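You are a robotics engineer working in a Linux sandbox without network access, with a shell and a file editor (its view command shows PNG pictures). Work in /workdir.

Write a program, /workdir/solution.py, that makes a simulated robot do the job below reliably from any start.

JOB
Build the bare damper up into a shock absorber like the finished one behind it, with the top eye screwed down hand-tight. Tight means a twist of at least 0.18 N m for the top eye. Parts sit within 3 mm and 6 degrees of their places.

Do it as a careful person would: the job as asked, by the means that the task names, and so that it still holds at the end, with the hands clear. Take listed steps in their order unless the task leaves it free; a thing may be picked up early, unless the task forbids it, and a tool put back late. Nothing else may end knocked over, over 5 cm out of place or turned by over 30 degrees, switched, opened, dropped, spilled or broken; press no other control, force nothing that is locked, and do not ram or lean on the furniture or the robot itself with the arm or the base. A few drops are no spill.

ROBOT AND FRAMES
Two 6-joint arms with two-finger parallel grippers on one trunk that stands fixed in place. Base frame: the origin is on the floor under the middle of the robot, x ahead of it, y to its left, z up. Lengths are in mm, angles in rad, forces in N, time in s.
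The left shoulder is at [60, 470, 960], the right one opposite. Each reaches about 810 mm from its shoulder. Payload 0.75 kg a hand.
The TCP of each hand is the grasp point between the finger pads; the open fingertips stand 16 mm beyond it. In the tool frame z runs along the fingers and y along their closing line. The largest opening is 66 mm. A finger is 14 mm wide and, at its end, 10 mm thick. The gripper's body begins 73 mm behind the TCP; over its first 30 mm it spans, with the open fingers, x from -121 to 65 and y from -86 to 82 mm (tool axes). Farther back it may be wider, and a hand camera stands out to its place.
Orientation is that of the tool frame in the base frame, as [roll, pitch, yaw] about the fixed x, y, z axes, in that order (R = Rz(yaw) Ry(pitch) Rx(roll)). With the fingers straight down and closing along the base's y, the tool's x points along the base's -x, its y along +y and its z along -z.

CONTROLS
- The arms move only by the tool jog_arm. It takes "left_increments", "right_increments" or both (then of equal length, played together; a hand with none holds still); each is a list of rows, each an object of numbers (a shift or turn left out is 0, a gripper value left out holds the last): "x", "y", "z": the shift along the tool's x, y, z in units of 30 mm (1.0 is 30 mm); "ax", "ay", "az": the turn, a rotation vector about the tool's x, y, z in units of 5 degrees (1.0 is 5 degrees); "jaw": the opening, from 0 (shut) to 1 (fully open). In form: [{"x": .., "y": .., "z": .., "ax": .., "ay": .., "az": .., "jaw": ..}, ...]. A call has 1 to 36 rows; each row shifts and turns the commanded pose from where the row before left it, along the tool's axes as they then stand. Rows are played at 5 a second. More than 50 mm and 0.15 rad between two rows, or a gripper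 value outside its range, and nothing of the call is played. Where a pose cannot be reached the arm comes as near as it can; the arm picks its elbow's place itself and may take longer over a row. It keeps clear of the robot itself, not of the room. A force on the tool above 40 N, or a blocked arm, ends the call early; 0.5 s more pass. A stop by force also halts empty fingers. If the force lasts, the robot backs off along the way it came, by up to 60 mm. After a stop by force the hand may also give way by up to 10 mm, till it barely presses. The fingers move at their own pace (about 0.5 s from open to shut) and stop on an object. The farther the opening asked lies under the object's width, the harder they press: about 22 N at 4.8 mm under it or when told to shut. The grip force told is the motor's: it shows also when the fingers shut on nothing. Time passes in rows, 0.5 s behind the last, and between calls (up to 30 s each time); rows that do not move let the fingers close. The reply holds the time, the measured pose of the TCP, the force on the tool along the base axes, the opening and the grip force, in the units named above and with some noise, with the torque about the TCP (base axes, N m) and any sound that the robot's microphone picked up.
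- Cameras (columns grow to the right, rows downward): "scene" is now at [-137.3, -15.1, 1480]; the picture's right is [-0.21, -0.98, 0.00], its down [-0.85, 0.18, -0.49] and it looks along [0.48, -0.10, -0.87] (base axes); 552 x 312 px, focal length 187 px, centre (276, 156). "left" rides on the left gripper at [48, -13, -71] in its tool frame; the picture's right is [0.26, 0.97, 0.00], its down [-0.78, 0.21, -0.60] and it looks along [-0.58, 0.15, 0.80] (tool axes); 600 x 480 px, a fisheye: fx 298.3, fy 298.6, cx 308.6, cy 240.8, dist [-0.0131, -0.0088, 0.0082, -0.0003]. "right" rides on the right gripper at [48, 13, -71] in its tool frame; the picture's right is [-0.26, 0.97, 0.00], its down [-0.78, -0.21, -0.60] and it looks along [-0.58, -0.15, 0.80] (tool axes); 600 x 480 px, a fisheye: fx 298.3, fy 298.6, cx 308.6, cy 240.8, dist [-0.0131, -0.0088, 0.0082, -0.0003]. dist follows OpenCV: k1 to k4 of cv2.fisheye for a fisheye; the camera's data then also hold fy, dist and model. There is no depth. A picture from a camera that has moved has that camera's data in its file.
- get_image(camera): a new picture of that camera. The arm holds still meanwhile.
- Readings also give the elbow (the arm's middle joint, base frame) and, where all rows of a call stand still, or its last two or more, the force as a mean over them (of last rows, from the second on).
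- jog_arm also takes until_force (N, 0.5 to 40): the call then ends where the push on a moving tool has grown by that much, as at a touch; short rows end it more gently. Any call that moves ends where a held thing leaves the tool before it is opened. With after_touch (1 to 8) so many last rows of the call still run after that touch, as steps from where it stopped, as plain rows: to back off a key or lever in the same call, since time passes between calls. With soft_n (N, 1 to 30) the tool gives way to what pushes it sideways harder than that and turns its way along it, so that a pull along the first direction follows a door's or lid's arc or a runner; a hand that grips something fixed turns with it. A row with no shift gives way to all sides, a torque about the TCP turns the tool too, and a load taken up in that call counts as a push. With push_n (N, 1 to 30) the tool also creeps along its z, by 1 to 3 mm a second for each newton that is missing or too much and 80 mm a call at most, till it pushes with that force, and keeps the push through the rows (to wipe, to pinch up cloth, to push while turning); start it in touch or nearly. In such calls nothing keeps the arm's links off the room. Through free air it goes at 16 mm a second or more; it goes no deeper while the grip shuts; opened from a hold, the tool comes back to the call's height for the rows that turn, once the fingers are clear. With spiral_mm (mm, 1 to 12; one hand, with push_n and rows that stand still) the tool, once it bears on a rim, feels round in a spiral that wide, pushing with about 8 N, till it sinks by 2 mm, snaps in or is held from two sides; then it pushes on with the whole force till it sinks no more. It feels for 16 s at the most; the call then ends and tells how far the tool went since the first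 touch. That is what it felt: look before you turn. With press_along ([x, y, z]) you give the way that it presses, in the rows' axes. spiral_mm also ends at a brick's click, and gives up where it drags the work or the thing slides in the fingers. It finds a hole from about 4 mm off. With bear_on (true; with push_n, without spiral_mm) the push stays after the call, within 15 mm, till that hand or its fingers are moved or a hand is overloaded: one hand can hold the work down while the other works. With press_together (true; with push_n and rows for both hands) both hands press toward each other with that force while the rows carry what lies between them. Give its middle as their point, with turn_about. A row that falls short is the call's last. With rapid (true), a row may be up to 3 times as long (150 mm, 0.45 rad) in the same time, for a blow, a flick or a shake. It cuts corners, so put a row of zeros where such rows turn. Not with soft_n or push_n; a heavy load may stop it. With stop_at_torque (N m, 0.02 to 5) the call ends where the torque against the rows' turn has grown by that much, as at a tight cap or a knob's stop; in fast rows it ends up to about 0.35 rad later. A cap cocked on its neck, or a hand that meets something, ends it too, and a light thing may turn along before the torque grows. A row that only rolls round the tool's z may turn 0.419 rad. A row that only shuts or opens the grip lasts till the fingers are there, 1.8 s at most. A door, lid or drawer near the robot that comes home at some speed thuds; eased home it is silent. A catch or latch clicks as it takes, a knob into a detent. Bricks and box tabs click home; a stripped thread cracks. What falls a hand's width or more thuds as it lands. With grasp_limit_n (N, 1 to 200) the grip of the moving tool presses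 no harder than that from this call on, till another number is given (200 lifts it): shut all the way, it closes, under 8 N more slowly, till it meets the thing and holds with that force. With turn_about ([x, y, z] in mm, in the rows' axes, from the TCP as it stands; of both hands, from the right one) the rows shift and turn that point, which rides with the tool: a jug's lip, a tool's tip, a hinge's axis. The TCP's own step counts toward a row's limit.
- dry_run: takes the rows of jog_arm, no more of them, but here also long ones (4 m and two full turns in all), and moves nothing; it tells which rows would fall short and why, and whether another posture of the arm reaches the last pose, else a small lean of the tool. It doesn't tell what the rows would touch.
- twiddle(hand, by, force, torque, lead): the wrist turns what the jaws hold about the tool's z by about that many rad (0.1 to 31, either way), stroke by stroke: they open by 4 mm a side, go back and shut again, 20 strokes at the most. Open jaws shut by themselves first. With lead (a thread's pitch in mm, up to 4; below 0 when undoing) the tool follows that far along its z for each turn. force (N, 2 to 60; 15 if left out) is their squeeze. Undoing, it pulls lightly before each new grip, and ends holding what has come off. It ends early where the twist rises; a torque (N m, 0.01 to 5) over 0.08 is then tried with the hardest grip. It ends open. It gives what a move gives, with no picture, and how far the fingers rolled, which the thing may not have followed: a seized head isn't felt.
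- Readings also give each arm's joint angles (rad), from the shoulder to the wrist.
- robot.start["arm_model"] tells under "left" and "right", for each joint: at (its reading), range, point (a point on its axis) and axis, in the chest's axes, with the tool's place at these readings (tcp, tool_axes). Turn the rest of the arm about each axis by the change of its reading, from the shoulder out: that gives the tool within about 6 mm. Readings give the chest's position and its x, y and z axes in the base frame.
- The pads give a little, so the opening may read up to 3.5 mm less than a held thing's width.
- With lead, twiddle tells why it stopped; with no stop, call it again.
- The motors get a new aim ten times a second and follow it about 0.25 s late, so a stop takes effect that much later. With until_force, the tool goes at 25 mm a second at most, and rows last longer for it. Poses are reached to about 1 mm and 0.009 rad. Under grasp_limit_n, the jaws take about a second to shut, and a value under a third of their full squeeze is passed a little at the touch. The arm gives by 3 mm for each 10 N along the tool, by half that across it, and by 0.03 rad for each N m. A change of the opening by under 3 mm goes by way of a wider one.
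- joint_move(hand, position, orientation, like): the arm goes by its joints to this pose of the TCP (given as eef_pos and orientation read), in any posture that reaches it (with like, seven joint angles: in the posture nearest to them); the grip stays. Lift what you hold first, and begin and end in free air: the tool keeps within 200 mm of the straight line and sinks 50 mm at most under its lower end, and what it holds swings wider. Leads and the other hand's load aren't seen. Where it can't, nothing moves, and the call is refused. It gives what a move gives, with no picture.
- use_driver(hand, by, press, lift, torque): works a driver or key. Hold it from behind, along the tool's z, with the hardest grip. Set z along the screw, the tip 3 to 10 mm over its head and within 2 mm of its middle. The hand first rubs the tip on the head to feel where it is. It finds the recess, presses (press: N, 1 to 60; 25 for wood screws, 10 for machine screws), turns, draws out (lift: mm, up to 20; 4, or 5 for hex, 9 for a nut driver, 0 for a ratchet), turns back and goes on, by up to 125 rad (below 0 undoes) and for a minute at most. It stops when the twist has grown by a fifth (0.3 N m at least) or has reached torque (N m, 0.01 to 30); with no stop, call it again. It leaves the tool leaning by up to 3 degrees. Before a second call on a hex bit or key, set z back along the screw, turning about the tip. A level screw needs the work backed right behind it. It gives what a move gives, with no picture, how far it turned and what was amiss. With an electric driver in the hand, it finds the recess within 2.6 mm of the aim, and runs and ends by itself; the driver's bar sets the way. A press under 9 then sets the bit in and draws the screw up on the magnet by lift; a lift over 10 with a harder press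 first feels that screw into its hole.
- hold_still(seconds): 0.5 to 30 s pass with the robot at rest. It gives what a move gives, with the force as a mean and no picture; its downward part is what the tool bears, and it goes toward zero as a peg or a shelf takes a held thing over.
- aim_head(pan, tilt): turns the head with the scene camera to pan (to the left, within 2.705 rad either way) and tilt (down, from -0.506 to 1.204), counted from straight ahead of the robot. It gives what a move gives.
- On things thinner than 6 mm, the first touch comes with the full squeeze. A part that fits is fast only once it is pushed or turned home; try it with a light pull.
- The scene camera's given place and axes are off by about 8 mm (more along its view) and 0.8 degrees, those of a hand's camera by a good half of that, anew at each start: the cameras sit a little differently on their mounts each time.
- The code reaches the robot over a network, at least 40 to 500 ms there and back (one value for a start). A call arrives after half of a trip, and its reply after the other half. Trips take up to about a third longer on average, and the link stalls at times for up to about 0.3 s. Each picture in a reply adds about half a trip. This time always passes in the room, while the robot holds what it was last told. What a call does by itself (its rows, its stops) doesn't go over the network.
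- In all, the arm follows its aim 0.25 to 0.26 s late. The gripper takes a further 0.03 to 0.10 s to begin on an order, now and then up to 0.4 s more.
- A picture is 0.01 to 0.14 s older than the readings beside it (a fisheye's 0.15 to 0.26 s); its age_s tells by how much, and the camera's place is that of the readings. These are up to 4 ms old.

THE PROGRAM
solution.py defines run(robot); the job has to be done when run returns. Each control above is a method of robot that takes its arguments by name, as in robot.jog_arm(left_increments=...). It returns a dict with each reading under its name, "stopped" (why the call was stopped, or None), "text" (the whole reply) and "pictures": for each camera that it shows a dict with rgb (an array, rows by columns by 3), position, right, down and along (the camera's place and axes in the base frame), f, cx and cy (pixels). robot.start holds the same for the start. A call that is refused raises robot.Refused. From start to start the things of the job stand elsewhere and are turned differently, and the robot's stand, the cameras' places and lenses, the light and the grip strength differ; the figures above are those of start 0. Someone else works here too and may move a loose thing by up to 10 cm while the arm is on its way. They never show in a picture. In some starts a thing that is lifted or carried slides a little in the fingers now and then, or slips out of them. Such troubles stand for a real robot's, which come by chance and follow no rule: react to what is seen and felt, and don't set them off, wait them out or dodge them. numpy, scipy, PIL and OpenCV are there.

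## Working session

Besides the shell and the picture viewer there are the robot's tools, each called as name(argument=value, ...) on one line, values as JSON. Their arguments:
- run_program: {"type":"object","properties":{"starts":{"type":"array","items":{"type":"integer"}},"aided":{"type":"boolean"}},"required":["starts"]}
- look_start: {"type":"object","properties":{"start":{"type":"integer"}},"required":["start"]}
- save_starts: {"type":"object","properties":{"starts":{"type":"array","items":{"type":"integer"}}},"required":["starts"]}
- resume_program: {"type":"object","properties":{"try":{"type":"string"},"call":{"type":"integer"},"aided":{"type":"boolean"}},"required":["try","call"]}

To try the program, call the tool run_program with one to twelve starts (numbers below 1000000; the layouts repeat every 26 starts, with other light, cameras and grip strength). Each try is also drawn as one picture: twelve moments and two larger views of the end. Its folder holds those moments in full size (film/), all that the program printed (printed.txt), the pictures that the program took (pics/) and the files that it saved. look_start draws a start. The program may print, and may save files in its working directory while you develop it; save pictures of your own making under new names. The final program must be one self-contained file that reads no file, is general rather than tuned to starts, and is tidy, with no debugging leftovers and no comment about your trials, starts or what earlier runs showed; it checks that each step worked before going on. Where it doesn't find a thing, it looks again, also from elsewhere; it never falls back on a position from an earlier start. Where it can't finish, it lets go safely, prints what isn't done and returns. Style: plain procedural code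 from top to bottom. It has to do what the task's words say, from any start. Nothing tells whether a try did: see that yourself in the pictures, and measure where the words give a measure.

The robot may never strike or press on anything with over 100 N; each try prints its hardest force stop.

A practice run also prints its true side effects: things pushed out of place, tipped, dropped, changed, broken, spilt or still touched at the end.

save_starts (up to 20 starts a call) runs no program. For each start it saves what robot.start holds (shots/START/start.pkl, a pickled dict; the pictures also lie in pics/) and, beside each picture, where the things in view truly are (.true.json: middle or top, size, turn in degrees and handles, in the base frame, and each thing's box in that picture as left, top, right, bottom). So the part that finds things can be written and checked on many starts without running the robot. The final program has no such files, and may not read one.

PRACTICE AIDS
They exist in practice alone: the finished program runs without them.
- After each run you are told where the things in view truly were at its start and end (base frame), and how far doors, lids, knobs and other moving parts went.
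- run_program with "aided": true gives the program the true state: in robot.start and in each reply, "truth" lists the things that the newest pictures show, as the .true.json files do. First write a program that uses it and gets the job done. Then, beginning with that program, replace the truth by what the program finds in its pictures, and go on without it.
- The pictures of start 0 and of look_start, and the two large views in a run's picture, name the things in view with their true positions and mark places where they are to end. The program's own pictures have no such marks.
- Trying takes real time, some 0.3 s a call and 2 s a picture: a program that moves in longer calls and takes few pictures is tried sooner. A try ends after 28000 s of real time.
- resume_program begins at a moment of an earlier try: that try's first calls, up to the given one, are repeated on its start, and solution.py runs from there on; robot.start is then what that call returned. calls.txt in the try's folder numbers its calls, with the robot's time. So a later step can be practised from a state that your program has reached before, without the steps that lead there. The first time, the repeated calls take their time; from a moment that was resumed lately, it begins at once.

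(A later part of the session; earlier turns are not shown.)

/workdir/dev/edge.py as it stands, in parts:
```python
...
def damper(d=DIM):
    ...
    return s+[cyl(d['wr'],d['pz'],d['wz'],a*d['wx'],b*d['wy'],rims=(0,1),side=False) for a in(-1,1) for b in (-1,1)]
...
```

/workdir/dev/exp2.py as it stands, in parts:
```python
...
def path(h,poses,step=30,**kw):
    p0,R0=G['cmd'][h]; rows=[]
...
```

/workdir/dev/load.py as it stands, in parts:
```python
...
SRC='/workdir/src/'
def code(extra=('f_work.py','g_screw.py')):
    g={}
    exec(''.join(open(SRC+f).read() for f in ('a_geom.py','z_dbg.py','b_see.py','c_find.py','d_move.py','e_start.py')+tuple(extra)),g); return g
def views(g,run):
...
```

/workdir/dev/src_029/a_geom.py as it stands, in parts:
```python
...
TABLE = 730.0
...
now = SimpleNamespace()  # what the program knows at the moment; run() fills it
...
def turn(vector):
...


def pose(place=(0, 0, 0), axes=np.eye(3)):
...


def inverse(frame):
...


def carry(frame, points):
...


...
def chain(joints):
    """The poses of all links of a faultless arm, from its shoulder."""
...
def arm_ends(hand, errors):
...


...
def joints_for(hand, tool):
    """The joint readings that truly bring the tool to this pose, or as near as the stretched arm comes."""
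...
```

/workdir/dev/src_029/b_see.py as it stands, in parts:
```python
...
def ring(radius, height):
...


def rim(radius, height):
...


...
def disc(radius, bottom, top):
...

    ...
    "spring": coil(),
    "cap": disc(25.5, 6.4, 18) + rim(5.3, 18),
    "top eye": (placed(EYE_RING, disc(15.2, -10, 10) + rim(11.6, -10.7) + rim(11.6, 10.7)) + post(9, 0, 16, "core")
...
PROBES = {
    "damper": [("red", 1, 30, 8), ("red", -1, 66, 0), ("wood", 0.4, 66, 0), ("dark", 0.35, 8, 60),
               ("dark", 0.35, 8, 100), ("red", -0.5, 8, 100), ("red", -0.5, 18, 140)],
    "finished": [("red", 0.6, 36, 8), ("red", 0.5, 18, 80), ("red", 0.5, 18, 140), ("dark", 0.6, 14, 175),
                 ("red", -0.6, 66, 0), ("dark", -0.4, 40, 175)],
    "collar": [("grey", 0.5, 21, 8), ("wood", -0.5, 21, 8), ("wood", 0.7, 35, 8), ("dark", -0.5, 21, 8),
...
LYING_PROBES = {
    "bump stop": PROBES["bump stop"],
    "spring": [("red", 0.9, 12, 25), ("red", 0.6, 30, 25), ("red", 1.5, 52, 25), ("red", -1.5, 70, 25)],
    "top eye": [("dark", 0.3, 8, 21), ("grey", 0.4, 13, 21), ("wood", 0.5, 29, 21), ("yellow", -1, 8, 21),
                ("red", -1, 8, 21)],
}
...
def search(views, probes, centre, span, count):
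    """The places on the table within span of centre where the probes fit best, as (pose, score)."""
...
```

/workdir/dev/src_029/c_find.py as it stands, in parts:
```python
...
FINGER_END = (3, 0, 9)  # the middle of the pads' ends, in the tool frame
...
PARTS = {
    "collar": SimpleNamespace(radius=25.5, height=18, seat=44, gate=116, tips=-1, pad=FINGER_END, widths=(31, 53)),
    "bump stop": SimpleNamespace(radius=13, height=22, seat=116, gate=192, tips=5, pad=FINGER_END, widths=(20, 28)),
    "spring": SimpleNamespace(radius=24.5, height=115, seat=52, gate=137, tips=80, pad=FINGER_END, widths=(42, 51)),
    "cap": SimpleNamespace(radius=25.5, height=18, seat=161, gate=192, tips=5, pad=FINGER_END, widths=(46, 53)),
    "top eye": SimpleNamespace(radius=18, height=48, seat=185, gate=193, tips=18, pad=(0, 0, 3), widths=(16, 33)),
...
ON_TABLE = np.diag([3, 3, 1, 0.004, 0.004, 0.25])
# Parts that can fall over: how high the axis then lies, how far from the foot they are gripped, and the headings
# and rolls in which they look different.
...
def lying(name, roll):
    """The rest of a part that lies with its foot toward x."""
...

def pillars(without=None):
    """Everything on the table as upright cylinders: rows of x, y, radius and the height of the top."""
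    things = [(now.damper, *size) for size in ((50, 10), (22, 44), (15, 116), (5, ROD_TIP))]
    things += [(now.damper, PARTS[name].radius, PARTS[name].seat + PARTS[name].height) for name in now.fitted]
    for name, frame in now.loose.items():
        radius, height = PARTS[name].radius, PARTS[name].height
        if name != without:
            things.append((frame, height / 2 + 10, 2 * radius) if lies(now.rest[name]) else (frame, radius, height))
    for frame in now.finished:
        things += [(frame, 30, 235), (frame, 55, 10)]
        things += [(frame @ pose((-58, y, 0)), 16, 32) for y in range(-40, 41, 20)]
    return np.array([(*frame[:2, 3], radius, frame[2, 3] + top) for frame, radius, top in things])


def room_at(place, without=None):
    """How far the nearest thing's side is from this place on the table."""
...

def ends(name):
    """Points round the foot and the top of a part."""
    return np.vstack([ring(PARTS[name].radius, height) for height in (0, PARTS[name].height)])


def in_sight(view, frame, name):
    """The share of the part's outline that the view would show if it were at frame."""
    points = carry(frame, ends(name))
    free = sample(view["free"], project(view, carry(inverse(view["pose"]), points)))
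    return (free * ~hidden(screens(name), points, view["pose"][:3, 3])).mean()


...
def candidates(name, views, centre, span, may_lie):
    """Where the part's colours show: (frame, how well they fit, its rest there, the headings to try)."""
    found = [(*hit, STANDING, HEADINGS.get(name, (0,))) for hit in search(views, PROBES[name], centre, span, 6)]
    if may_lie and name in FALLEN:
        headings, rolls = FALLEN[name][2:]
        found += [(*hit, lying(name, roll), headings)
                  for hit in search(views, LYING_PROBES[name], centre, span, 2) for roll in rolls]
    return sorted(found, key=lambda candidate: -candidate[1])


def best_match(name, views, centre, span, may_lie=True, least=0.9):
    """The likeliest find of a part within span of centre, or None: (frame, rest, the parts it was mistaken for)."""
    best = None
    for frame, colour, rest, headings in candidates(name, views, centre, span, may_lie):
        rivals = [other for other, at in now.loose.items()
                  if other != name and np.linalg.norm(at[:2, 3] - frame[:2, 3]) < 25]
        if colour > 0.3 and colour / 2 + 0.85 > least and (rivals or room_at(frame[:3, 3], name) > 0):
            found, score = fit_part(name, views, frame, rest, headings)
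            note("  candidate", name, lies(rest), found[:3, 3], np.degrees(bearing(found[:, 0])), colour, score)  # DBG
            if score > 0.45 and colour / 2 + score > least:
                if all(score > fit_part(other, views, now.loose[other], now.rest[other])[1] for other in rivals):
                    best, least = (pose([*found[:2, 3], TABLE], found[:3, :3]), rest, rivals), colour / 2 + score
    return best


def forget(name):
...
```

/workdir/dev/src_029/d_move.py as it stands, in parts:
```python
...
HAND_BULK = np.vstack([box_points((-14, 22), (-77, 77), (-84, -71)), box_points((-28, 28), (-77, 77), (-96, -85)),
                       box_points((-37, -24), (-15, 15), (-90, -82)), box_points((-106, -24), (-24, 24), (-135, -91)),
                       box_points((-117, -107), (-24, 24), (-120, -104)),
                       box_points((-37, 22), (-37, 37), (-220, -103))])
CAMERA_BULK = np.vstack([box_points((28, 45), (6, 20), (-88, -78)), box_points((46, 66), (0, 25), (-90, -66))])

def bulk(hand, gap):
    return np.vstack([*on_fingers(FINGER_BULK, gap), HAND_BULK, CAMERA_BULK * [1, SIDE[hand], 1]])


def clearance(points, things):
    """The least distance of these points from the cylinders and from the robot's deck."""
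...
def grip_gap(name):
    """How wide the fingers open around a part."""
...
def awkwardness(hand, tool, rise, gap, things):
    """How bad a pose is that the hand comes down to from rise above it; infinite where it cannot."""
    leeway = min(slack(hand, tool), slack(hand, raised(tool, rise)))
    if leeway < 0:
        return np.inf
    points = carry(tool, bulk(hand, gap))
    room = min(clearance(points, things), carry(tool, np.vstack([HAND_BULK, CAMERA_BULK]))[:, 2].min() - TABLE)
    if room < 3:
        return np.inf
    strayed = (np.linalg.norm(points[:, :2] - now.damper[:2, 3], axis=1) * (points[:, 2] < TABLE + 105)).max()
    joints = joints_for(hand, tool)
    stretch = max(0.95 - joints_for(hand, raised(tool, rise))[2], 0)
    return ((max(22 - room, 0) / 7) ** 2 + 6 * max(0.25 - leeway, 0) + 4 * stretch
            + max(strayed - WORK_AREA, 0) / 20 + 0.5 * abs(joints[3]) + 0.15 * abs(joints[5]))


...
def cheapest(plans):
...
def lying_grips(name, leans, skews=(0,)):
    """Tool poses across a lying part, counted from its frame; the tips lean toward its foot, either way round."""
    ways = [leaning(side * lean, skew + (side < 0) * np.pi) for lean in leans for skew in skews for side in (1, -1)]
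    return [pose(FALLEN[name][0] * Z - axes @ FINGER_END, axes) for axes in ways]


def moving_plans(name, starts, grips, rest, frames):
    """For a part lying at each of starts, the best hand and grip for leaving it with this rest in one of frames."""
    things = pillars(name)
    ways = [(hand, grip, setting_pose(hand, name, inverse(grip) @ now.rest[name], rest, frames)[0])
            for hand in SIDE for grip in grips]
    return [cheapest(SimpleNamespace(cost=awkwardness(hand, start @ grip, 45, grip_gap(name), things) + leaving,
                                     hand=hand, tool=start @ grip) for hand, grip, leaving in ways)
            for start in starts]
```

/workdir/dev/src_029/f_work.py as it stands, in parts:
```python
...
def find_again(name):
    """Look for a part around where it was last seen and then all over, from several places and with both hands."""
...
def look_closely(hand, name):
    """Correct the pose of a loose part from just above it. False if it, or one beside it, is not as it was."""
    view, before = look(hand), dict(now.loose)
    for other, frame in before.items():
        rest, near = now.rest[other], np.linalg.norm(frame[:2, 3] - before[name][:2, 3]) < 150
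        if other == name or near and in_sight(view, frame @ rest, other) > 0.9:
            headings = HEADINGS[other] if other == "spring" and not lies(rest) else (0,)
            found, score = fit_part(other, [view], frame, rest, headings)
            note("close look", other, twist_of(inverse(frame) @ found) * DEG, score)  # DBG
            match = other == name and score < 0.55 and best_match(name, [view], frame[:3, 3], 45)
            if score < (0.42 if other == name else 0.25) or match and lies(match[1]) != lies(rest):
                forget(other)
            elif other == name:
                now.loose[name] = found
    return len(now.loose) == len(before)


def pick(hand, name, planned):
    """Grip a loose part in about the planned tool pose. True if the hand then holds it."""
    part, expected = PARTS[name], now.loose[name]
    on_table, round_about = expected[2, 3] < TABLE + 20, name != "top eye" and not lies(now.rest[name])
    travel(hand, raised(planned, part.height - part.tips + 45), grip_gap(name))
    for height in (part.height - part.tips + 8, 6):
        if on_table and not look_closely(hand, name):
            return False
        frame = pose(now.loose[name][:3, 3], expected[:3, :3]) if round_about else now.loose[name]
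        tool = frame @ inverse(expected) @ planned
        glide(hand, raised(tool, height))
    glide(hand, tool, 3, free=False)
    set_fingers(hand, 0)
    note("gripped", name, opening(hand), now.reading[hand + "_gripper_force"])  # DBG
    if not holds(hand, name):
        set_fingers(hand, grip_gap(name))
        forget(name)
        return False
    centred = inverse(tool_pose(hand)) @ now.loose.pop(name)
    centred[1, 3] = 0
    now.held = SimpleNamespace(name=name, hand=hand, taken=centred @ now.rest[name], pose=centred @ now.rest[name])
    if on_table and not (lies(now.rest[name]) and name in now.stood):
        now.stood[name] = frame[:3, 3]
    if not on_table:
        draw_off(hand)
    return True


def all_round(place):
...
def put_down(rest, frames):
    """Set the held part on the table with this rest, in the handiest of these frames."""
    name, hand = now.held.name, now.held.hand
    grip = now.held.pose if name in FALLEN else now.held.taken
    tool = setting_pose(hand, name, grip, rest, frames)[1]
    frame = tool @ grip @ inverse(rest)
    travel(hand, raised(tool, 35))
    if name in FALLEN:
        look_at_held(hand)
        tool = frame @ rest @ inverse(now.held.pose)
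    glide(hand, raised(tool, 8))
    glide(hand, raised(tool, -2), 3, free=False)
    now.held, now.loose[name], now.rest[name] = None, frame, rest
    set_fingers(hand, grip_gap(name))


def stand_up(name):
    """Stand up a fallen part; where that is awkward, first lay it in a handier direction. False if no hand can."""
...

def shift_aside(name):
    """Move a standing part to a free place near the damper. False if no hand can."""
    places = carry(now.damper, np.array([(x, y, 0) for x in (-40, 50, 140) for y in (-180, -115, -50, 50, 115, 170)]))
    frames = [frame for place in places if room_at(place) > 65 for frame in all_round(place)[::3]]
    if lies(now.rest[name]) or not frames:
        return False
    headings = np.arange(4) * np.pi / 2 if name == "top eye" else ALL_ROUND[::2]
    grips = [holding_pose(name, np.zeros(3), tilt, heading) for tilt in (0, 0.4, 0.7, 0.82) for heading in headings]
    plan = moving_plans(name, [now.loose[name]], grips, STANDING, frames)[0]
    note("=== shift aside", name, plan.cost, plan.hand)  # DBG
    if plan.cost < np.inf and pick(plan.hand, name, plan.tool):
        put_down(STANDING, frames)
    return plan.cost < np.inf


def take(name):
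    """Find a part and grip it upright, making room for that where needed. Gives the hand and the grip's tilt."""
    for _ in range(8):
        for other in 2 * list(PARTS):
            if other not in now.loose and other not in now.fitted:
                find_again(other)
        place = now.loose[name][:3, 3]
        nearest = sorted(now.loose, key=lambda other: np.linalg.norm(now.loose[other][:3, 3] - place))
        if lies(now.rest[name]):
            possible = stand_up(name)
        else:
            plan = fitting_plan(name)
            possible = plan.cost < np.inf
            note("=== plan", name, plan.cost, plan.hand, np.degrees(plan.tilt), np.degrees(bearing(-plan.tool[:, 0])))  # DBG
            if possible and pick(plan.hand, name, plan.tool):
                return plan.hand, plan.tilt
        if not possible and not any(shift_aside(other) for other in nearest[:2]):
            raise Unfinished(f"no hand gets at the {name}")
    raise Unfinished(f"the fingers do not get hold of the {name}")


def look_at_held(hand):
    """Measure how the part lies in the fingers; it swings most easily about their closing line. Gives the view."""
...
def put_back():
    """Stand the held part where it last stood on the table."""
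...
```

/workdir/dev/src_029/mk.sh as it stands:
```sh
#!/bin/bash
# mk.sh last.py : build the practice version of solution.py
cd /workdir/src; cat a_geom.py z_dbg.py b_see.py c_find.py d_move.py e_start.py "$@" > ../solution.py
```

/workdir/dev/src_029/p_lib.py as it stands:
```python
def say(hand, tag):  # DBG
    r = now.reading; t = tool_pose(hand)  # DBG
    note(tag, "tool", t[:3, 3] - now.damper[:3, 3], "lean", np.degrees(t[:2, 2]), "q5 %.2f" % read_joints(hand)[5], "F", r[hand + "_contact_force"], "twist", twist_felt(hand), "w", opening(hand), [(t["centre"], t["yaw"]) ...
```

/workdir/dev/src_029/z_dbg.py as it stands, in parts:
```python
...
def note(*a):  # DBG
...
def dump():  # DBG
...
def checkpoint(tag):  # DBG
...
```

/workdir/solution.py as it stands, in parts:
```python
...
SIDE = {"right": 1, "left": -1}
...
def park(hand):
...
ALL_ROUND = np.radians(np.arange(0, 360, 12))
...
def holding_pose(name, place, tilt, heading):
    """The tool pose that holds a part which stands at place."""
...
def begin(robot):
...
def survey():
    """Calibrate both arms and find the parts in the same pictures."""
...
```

```bash
cd /workdir/src && python3 - <<'E'
def sub(f,a,b):
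    t=open(f).read(); assert t.count(a)==1,(f,a,t.count(a))
    open(f,'w').write(t.replace(a,b))
t=open('c_find.py').read()
a=t.index('# Parts that can fall over'); b=t.index('def pillars')
t=t[:a]+'''DISCS = ("collar", "cap")
# A loose part's pose is now.loose[name] @ now.rest[name]: an upright pose, and how it stands or lies on that.
STANDING = np.eye(4)


def tipped(angle, waist, height, roll=0):
    """The rest of a part tipped by angle, foot toward x, with the point at waist on its axis at this height."""
    return pose(height * Z, turn(-angle * Y)) @ pose(-waist * Z, turn(roll * Z))


UPSIDE_DOWN = tipped(np.pi, 9, 9)
CLOCK = np.arange(12) * np.pi / 6
# The rests that a part may have after a fall, each with the headings in which it then looks different.
FALLEN = {
    "collar": [(UPSIDE_DOWN, (0,)), (tipped(2.17, 9, 20), CLOCK)],
    "bump stop": [(tipped(np.pi / 2, 11, 13), CLOCK[:6] - np.pi / 2)],
    "spring": [(tipped(np.pi / 2, 58, 24.5, roll), (CLOCK - np.pi) / 2) for roll in CLOCK[::3]],
    "cap": [(UPSIDE_DOWN, (0,)), (tipped(np.pi / 2, 12, 25.5), CLOCK)],
    "top eye": [(tipped(np.pi / 2, 32.5, 11, -np.pi / 2), CLOCK)],
}


def lies(rest):
    return rest[2, 2] < 0.5


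def ends(name):
    """Points round the foot and the top of a part."""
    return np.vstack([ring(PARTS[name].radius, height) for height in (0, PARTS[name].height)])


'''+t[b:]
open('c_find.py','w').write(t)
sub('c_find.py','''def ends(name):
    """Points round the foot and the top of a part."""
    return np.vstack([ring(PARTS[name].radius, height) for height in (0, PARTS[name].height)])


def in_sight''','def in_sight')
sub('c_find.py','''        radius, height = PARTS[name].radius, PARTS[name].height
        if name != without:
            things.append((frame, height / 2 + 10, 2 * radius) if lies(now.rest[name]) else (frame, radius, height))
''','''        if name != without:
            points = carry(now.rest[name], ends(name))
            things.append((frame, np.hypot(points[:, 0], points[:, 1]).max(), points[:, 2].max()))
''')
sub('c_find.py','''    if may_lie and name in FALLEN:
        headings, rolls = FALLEN[name][2:]
        found += [(*hit, lying(name, roll), headings)
                  for hit in search(views, LYING_PROBES[name], centre, span, 2) for roll in rolls]
''','''    if may_lie:
        hits = search(views, LYING_PROBES.get(name, PROBES[name]), centre, span, 2)
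        found += [(*hit, *way) for hit in hits for way in FALLEN[name]]
''')
sub('b_see.py','''    "bump stop": PROBES["bump stop"],
''','')
sub('b_see.py','"cap": disc(25.5, 6.4, 18) + rim(5.3, 18),','"cap": disc(17, 0, 6.4) + disc(25.5, 6.4, 18) + rim(5.3, 0) + rim(5.3, 18),')
sub('d_move.py','''    return [pose(FALLEN[name][0] * Z - axes @ FINGER_END, axes) for axes in ways]
''','''    height = max(carry(now.rest[name], PARTS[name].height / 2 * Z)[2], 11)
    return [pose(height * Z - axes @ FINGER_END, axes) for axes in ways]
''')
sub('d_move.py','''    return [cheapest(SimpleNamespace(cost=awkwardness(hand, start @ grip, 45, grip_gap(name), things) + leaving,
                                     hand=hand, tool=start @ grip) for hand, grip, leaving in ways)
''','''    return [cheapest(SimpleNamespace(cost=awkwardness(hand, start @ grip, 45, grip_gap(name), things) + leaving,
                                     hand=hand, start=start, tool=start @ grip) for hand, grip, leaving in ways)
''')
sub('d_move.py','''    points = carry(tool, bulk(hand, gap))
    room = min(clearance(points, things), carry(tool, np.vstack([HAND_BULK, CAMERA_BULK]))[:, 2].min() - TABLE)
    if room < 3:
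        return np.inf
    strayed = (np.linalg.norm(points[:, :2] - now.damper[:2, 3], axis=1) * (points[:, 2] < TABLE + 105)).max()
    joints = joints_for(hand, tool)
''','''    points, joints = carry(tool, bulk(hand, gap)), joints_for(hand, tool)
    room = min(clearance(points, things), clearance(forearm(hand, joints), things) - FOREARM_RADIUS,
               carry(tool, np.vstack([HAND_BULK, CAMERA_BULK]))[:, 2].min() - TABLE)
    if room < 3:
        return np.inf
    strayed = (np.linalg.norm(points[:, :2] - now.damper[:2, 3], axis=1) * (points[:, 2] < TABLE + 105)).max()
''')
sub('d_move.py','''

def bulk(hand, gap):''','''FOREARM_RADIUS = 25


def forearm(hand, joints):
    """Points on the line from the elbow to the wrist."""
    foot, links = arm_ends(hand, now.errors[hand])[0], chain(joints + now.errors[hand][:6])
    return carry(foot, np.linspace(links[2][:3, 3], links[3][:3, 3], 15))


def bulk(hand, gap):''')
sub('f_work.py','name != "top eye" and not lies(now.rest[name])\n    travel','name != "top eye" and abs(now.rest[name][2, 2]) > 0.9\n    travel')
sub('f_work.py','grip = now.held.pose if name in FALLEN else now.held.taken','grip = now.held.taken if name in DISCS else now.held.pose')
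sub('f_work.py','''    if name in FALLEN:
        look_at_held''','''    if name not in DISCS:
        look_at_held''')
sub('f_work.py','''def shift_aside(name):
    """Move a standing part to a free place near the damper. False if no hand can."""
    places = carry(now.damper, np.array([(x, y, 0) for x in (-40, 50, 140) for y in (-180, -115, -50, 50, 115, 170)]))
    frames = [frame for place in places if room_at(place) > 65 for frame in all_round(place)[::3]]
''','''def free_frames(without=None):
    """Frames in all headings at free places of the table near the damper."""
    places = carry(now.damper, np.array([(x, y, 0) for x in (-40, 50, 140) for y in (-180, -115, -50, 50, 115, 170)]))
    return [frame for place in places if room_at(place, without) > 65 for frame in all_round(place)[::3]]


def tip_over(name):
    """Right a fallen disc. False if no hand can.

    Near the table the hand cannot turn it all the way, so it is turned past its balance and let go as low as may be.
    """
    frame, frames = now.loose[name], free_frames(name)
    starts = all_round(frame[:3, 3]) if now.rest[name] is UPSIDE_DOWN else [frame]
    grips = lying_grips(name, (0, 0.35, 0.6, 0.7, 0.78, 0.88))
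    for height in (30, 44, 54) if frames else ():
        plan = cheapest(moving_plans(name, starts, grips, tipped(1.1, 9, height), frames))
        note("=== tip over", name, height, plan.cost, plan.hand, (inverse(plan.start) @ plan.tool)[:3, 2], plan.tool[2, 0])  # DBG
        if plan.cost < np.inf:
            now.loose[name] = plan.start
            if pick(plan.hand, name, plan.tool):
                put_down(tipped(1.1, 9, height), frames)
                forget(name)
            return True
    return False


def shift_aside(name):
    """Move a standing part to a free place near the damper. False if no hand can."""
    frames = free_frames()
''')
sub('f_work.py','possible = stand_up(name)','possible = tip_over(name) if name in DISCS else stand_up(name)')
E
cat > ../dev/t19.py <<'E'
# offline: forearm room in the normal plans, and tip-over plans for upside-down discs
from load import *
import time
g=code(); now=g['now']; pose,turn,Z=g['pose'],g['turn'],g['Z']; rng=np.random.default_rng(0)
for run in sys.argv[1:]:
    line=[]
    for name in g['PARTS']:
        f=f'/workdir/runs/{run}/state_{name.split()[-1]}.pkl'
        if not os.path.exists(f): continue
        st=pickle.load(open(f,'rb'))[1]; vars(now).update(st); now.rest={k:np.eye(4) for k in now.loose}
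        if name not in now.loose: continue
        g['FOREARM_RADIUS']=-999; p=g['fitting_plan'](name); g['FOREARM_RADIUS']=25; q=g['fitting_plan'](name)
        line.append('%s %.0f%s'%(name[:3],g['clearance'](g['forearm'](p.hand,g['joints_for'](p.hand,p.tool)),g['pillars'](name)),'' if np.allclose(p.tool,q.tool) else ' (%.1f->%.1f)'%(p.cost,q.cost)))
        if name in g['DISCS']:
            g['note']=lambda *a:line.append('[%d %.1f %s lean %.0f cam %s]'%(a[2],a[3],a[4],np.degrees(np.arctan2(a[5][0],-a[5][2])),'down' if a[6]<0 else 'up')) if a[3]<99 else None
            g['pick']=lambda *a:False
            now.rest[name]=g['UPSIDE_DOWN']; t=time.time(); line.append(str(g['tip_over'](name))+' %.0fs'%(time.time()-t))
    print(run,' '.join(line),flush=True)
E
cd ../dev && python3 t19.py $(cd ../runs; ls -d 028_*)
```

```text
028_start27 col 98 [44 13.0 left lean 45 cam up] True 4s bum 89 spr 214 cap 77 [44 12.5 right lean 45 cam up] True 5s top 117
028_start30 col 82 False 5s bum 106 spr 117 cap 91 [44 13.4 right lean 45 cam up] True 4s top 105
028_start33 col 47 [54 11.7 left lean 40 cam up] True 3s bum 70 spr 119 cap 147 [44 11.9 right lean 45 cam up] True 4s top 56
028_start35 col 65 [44 12.9 right lean 45 cam up] True 4s bum 122 spr 104 cap 102 [44 12.2 right lean 45 cam up] True 5s top 62
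028_start36 col 87 [44 14.2 left lean 45 cam up] True 3s bum 160 spr 127 cap 88 [44 13.8 left lean 45 cam up] True 5s top 105
028_start42 col 89 [44 12.7 right lean 45 cam up] True 3s bum 68 spr 117 cap 95 [44 12.9 right lean 45 cam up] True 6s top 79
028_start44 col 150 [44 13.1 right lean 45 cam up] True 4s bum 115 spr 101 cap 52 [44 12.8 right lean 45 cam up] True 6s top 149
028_start45 col 95 [44 12.2 left lean 45 cam up] True 4s bum 141 spr 117 cap 117 [44 12.7 right lean 45 cam up] True 6s top 75
028_start46 col 102 False 7s bum 59 spr 101 cap 145 [44 13.6 right lean 45 cam up] True 4s top 58
028_start47 col 123 [44 12.8 right lean 45 cam up] True 3s bum 101 spr 75 cap 143 [44 12.1 right lean 45 cam up] True 4s top 189
028_start48 col 99 [44 16.7 left lean 45 cam up] True 3s bum 74 spr 108 cap 130 [44 12.2 right lean 45 cam up] True 6s top 53
028_start49 col 97 [44 12.4 right lean 45 cam up] True 4s bum 58 spr 118 cap 104 [44 12.7 right lean 45 cam up] True 6s top 56
```

```bash
cd /workdir/src && python3 - <<'E'
def sub(f,a,b):
    t=open(f).read(); assert t.count(a)==1,(f,a,t.count(a))
    open(f,'w').write(t.replace(a,b))
t=open('f_work.py').read()
a=t.index('def shift_aside'); b=t.index('def take(')
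t=t[:a]+'''def shift_aside(name):
    """Move a part, as it stands or lies, to a free place near the damper. False if no hand can."""
    frames, rest = free_frames(), now.rest[name]
    headings = CLOCK[::3] if name == "top eye" else ALL_ROUND[::2]
    grips = [holding_pose(name, np.zeros(3), tilt, heading) for tilt in (0, 0.4, 0.7, 0.82) for heading in headings]
    if lies(rest):
        grips = lying_grips(name, (-0.7, -0.35, 0, 0.35, 0.7), CLOCK[:6] if rest is UPSIDE_DOWN else (0,))
    if not frames:
        return False
    plan = moving_plans(name, [now.loose[name]], grips, rest, frames)[0]
    note("=== shift aside", name, plan.cost, plan.hand)  # DBG
    if plan.cost < np.inf and pick(plan.hand, name, plan.tool):
        put_down(rest, frames)
    return plan.cost < np.inf


'''+t[b:]
open('f_work.py','w').write(t)
sub('f_work.py','''            match = other == name and score < 0.55 and best_match(name, [view], frame[:3, 3], 45)
            if score < (0.42 if other == name else 0.25) or match and lies(match[1]) != lies(rest):
                forget(other)
''','''            doubted = other == name and (score < 0.55 or name in DISCS)
            match = doubted and best_match(name, [view], frame[:3, 3], 45)
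            if match and abs(match[1][2, 2] - rest[2, 2]) > 0.1:
                now.loose[name], now.rest[name] = match[:2]
                return False
            if score < (0.42 if other == name else 0.25):
                forget(other)
''')
sub('c_find.py','note("  candidate", name, lies(rest),','note("  candidate", name, rest[2, 2],')
E
cat > p_flip.py <<'E'
def overturn(name, angle, lift):
    frame, frames = now.loose[name], free_frames(name)
    grips = lying_grips(name, (0.6, 0.7, 0.78, 0.88))
    for height in (lift, 44, 54):
        rest = tipped(-angle, 9, height)
        plan = cheapest(moving_plans(name, all_round(frame[:3, 3]), grips, rest, frames))
        note("=== overturn", name, angle, height, plan.cost, plan.hand)
        if plan.cost < np.inf:
            now.loose[name] = plan.start
            if pick(plan.hand, name, plan.tool):
                put_down(rest, frames); forget(name); return True
    return False


def run(robot):
    begin(robot)
    rng = np.random.default_rng(int(abs(robot.start["left_eef_pos"][0]) * 10))
    try:
        survey()
        for k, name in enumerate(("cap", "collar", "cap", "collar")):
            checkpoint(name)
            try:
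                for other in PARTS:
                    if other not in now.loose: find_again(other)
                if lies(now.rest[name]) or not overturn(name, *((2.05, 44) if k < 2 else (1.57, 27) if name == "cap" else (1.9, 30))): print(name, "not overturned"); continue
                note("=== recover", name)
                take(name); look_at_held(now.held.hand); put_back(); print(name, "recovered", now.reading["clock"])
            except Lost as e:
                print(e)
            except Unfinished as e:
                print(name, "FAILED", e)
    finally:
        dump()
    for hand in SIDE: park(hand)
E
./mk.sh f_work.py g_screw.py p_lib.py p_flip.py; python3 -c "import ast;ast.parse(open('/workdir/solution.py').read())"
```

```text
(no output)
```

run_program(starts=[1,7,9,16,19,21], aided=true)

```text
start 1: the program ran to its end; ended at 492 s after 148 calls; force stops 0; side effects: none; picture: runs/030_start1/film.png
truly, at the start (base frame, mm): spring collar middle [306.0, 112.0, 739.0], turned 62.0 degrees; yellow bump stop middle [525.0, -44.0, 741.0], turned 157.0 degrees; red shock spring middle [531.0, 98.0, 787.0], turned 46.0 degrees; black spring cap middle [402.0, -145.0, 739.0], turned -100.0 degrees; top eye middle [309.0, -126.0, 754.0], turned -118.0 degrees
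truly, at the end (base frame, mm): spring collar middle [412.0, 107.0, 739.0], turned -147.0 degrees; yellow bump stop middle [525.0, -44.0, 741.0], turned 157.0 degrees; red shock spring middle [531.0, 98.0, 787.0], turned 46.0 degrees; black spring cap middle [413.0, -211.0, 739.0], turned -172.0 degrees; top eye middle [309.0, -126.0, 754.0], turned -119.0 degrees; silver gear shaft middle [420.0, -415.0, 777.0], turned 90.0 degrees; brown gear shaft middle [420.0, -479.0, 777.0], turned 90.0 degrees; small red-sealed bearing middle [335.0, -415.0, 742.0], turned 90.0 degrees; large red-sealed bearing middle [335.0, -479.0, 744.0], turned 90.0 degrees; shaft block middle [375.0, -447.0, 742.0], turned -90.0 degrees; medium brown gear middle [545.0, -435.0, 740.0], turned -120.0 degrees
cap recovered 165.7
collar recovered 314.5
cap not overturned
collar recovered 482.8

start 7: the program crashed; ended at 288 s after 77 calls; force stops 0; side effects: none; picture: runs/030_start7/film.png
truly, at the start (base frame, mm): spring collar middle [415.0, -23.0, 739.0], turned -84.0 degrees; yellow bump stop middle [509.0, -17.0, 741.0], turned 31.0 degrees; red shock spring middle [331.0, -225.0, 787.0], turned -141.0 degrees; black spring cap middle [328.0, -334.0, 739.0], turned 22.0 degrees; top eye middle [414.0, 50.0, 754.0], turned -130.0 degrees; silver gear shaft middle [370.0, -465.0, 777.0], turned 90.0 degrees
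truly, at the end (base frame, mm): spring collar middle [300.0, 37.0, 739.0], turned -130.0 degrees; yellow bump stop middle [509.0, -17.0, 741.0], turned 31.0 degrees; red shock spring middle [331.0, -225.0, 787.0], turned -141.0 degrees; black spring cap middle [328.0, -334.0, 739.0], turned 22.0 degrees; top eye middle [414.0, 50.0, 754.0], turned -130.0 degrees
cap not overturned
collar recovered 288.2
Traceback (most recent call last):
  File "solution.py", line 1650, in run
    if lies(now.rest[name]) or not overturn(name, *((2.05, 44) if k < 2 else (1.57, 27) if name == "cap" else (1.9, 30))): print(name, "not overturned"); continue
                                   ~~~~~~~~^^^^^^^^^^^^^^^^^^^^^^^^^^^^^^^^^^^^^^^^^^^^^^^^^^^^^^^^^^^^^^^^^^^^^^^^^^^^^^
  File "solution.py", line 1631, in overturn
    plan = cheapest(moving_plans(name, all_round(frame[:3, 3]), grips, rest, frames))
                    ~~~~~~~~~~~~^^^^^^^^^^^^^^^^^^^^^^^^^^^^^^^^^^^^^^^^^^^^^^^^^^^^
  File "solution.py", line 1027, in moving_plans
    ways = [(hand, grip, setting_pose(hand, name, inverse(grip) @ now.rest[name], rest, frames)[0])
                         ~~~~~~~~~~~~^^^^^^^^^^^^^^^^^^^^^^^^^^^^^^^^^^^^^^^^^^^^^^^^^^^^^^^^^^
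  File "solution.py", line 999, in setting_pose
    return least_awkward(hand, [frame @ rest @ inverse(grip) for frame in free or frames], 45, grip_gap(name), things)
  File "solution.py", line 969, in least_awkward
    return min(((awkwardness(hand, tool, rise, gap, things), tool) for tool in tools), key=lambda pair: pair[0])
ValueError: min() iterable argument is empty

start 9: the program ran to its end; ended at 566 s after 149 calls; force stops 0; side effects: sh collar on the floor; picture: runs/030_start9/film.png
truly, at the start (base frame, mm): spring collar middle [379.0, -39.0, 739.0], turned 10.0 degrees; yellow bump stop middle [315.0, -272.0, 741.0], turned -69.0 degrees; red shock spring middle [462.0, -178.0, 787.0], turned 8.0 degrees; black spring cap middle [402.0, -275.0, 739.0], turned -138.0 degrees; top eye middle [573.0, -146.0, 754.0], turned -19.0 degrees; silver gear shaft middle [420.0, -515.0, 777.0], turned 90.0 degrees; small red-sealed bearing middle [335.0, -515.0, 742.0], turned 90.0 degrees; brown gear shaft middle [420.0, -579.0, 777.0], turned 90.0 degrees; shaft block middle [375.0, -547.0, 742.0], turned -90.0 degrees; large red-sealed bearing middle [335.0, -579.0, 744.0], turned 90.0 degrees
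truly, at the end (base frame, mm): yellow bump stop middle [315.0, -272.0, 741.0], turned -69.0 degrees; red shock spring middle [462.0, -178.0, 787.0], turned 8.0 degrees; black spring cap middle [399.0, -330.0, 739.0], turned 90.0 degrees; top eye middle [573.0, -146.0, 754.0], turned -19.0 degrees; silver gear shaft middle [420.0, -515.0, 777.0], turned 90.0 degrees; small red-sealed bearing middle [335.0, -515.0, 742.0], turned 90.0 degrees; brown gear shaft middle [420.0, -579.0, 777.0], turned 90.0 degrees; large red-sealed bearing middle [335.0, -579.0, 744.0], turned 90.0 degrees; shaft block middle [375.0, -547.0, 742.0], turned -90.0 degrees; medium brown gear middle [545.0, -535.0, 740.0], turned -120.0 degrees
cap not overturned
collar FAILED the fingers do not get hold of the collar
cap recovered 559.8
collar not overturned

start 16: the program ran to its end; ended at 453 s after 134 calls; force stops 0; side effects: none; picture: runs/030_start16/film.png
truly, at the start (base frame, mm): spring collar middle [408.0, -259.0, 739.0], turned -21.0 degrees; yellow bump stop middle [442.0, -92.0, 741.0], turned 54.0 degrees; red shock spring middle [406.0, -31.0, 787.0], turned -85.0 degrees; black spring cap middle [512.0, -190.0, 739.0], turned -133.0 degrees; top eye middle [600.0, -97.0, 754.0], turned 124.0 degrees
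truly, at the end (base frame, mm): spring collar middle [390.0, -357.0, 739.0], turned 94.0 degrees; yellow bump stop middle [442.0, -92.0, 741.0], turned 54.0 degrees; red shock spring middle [406.0, -31.0, 787.0], turned -85.0 degrees; black spring cap middle [246.0, -237.0, 739.0], turned 25.0 degrees; top eye middle [600.0, -97.0, 754.0], turned 124.0 degrees; silver gear shaft middle [370.0, -565.0, 777.0], turned 90.0 degrees; brown gear shaft middle [370.0, -629.0, 777.0], turned 90.0 degrees; small red-sealed bearing middle [285.0, -565.0, 742.0], turned 90.0 degrees; shaft block middle [325.0, -597.0, 742.0], turned -90.0 degrees; large red-sealed bearing middle [285.0, -629.0, 744.0], turned 90.0 degrees; medium brown gear middle [495.0, -585.0, 740.0], turned -120.0 degrees
cap FAILED the right arm is blocked on its way
the cap has left the fingers
cap recovered 287.6
collar recovered 446.7

start 19: the program ran to its end; ended at 428 s after 119 calls; force stops 0; side effects: none; picture: runs/030_start19/film.png
truly, at the start (base frame, mm): spring collar middle [362.0, 194.0, 739.0], turned 138.0 degrees; yellow bump stop middle [410.0, -3.0, 741.0], turned -71.0 degrees; red shock spring middle [309.0, -8.0, 787.0], turned 48.0 degrees; black spring cap middle [400.0, -144.0, 739.0], turned -8.0 degrees; top eye middle [476.0, 89.0, 754.0], turned -40.0 degrees; silver gear shaft middle [420.0, -265.0, 777.0], turned 90.0 degrees; small red-sealed bearing middle [335.0, -265.0, 742.0], turned 90.0 degrees; brown gear shaft middle [420.0, -329.0, 777.0], turned 90.0 degrees; shaft block middle [375.0, -297.0, 742.0], turned -90.0 degrees; large red-sealed bearing middle [335.0, -329.0, 744.0], turned 90.0 degrees
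truly, at the end (base frame, mm): 
cap recovered 204.6
collar recovered 365.5
cap not overturned
the collar has left the fingers

start 21: the program ran to its end; ended at 410 s after 113 calls; force stops 0; side effects: none; picture: runs/030_start21/film.png
truly, at the start (base frame, mm): spring collar middle [353.0, 41.0, 739.0], turned 175.0 degrees; yellow bump stop middle [364.0, -184.0, 741.0], turned -158.0 degrees; red shock spring middle [505.0, 23.0, 787.0], turned -150.0 degrees; black spring cap middle [359.0, -253.0, 739.0], turned 38.0 degrees; top eye middle [441.0, 50.0, 754.0], turned -80.0 degrees; silver gear shaft middle [470.0, -465.0, 777.0], turned 90.0 degrees; small red-sealed bearing middle [385.0, -465.0, 742.0], turned 90.0 degrees; shaft block middle [425.0, -497.0, 742.0], turned -90.0 degrees; brown gear shaft middle [470.0, -529.0, 777.0], turned 90.0 degrees; large red-sealed bearing middle [385.0, -529.0, 744.0], turned 90.0 degrees
truly, at the end (base frame, mm): spring collar middle [366.0, -224.0, 739.0], turned -29.0 degrees; yellow bump stop middle [364.0, -184.0, 741.0], turned -158.0 degrees; red shock spring middle [505.0, 23.0, 787.0], turned -150.0 degrees; black spring cap middle [465.0, -271.0, 739.0], turned -140.0 degrees; top eye middle [441.0, 50.0, 754.0], turned -80.0 degrees; silver gear shaft middle [470.0, -465.0, 777.0], turned 90.0 degrees; small red-sealed bearing middle [385.0, -465.0, 742.0], turned 90.0 degrees; brown gear shaft middle [470.0, -529.0, 777.0], turned 90.0 degrees; large red-sealed bearing middle [385.0, -529.0, 744.0], turned 90.0 degrees; shaft block middle [425.0, -497.0, 742.0], turned -90.0 degrees
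cap recovered 246.7
collar FAILED the right arm is blocked on its way
cap FAILED the right arm is blocked on its way
collar FAILED the right arm is blocked on its way
```

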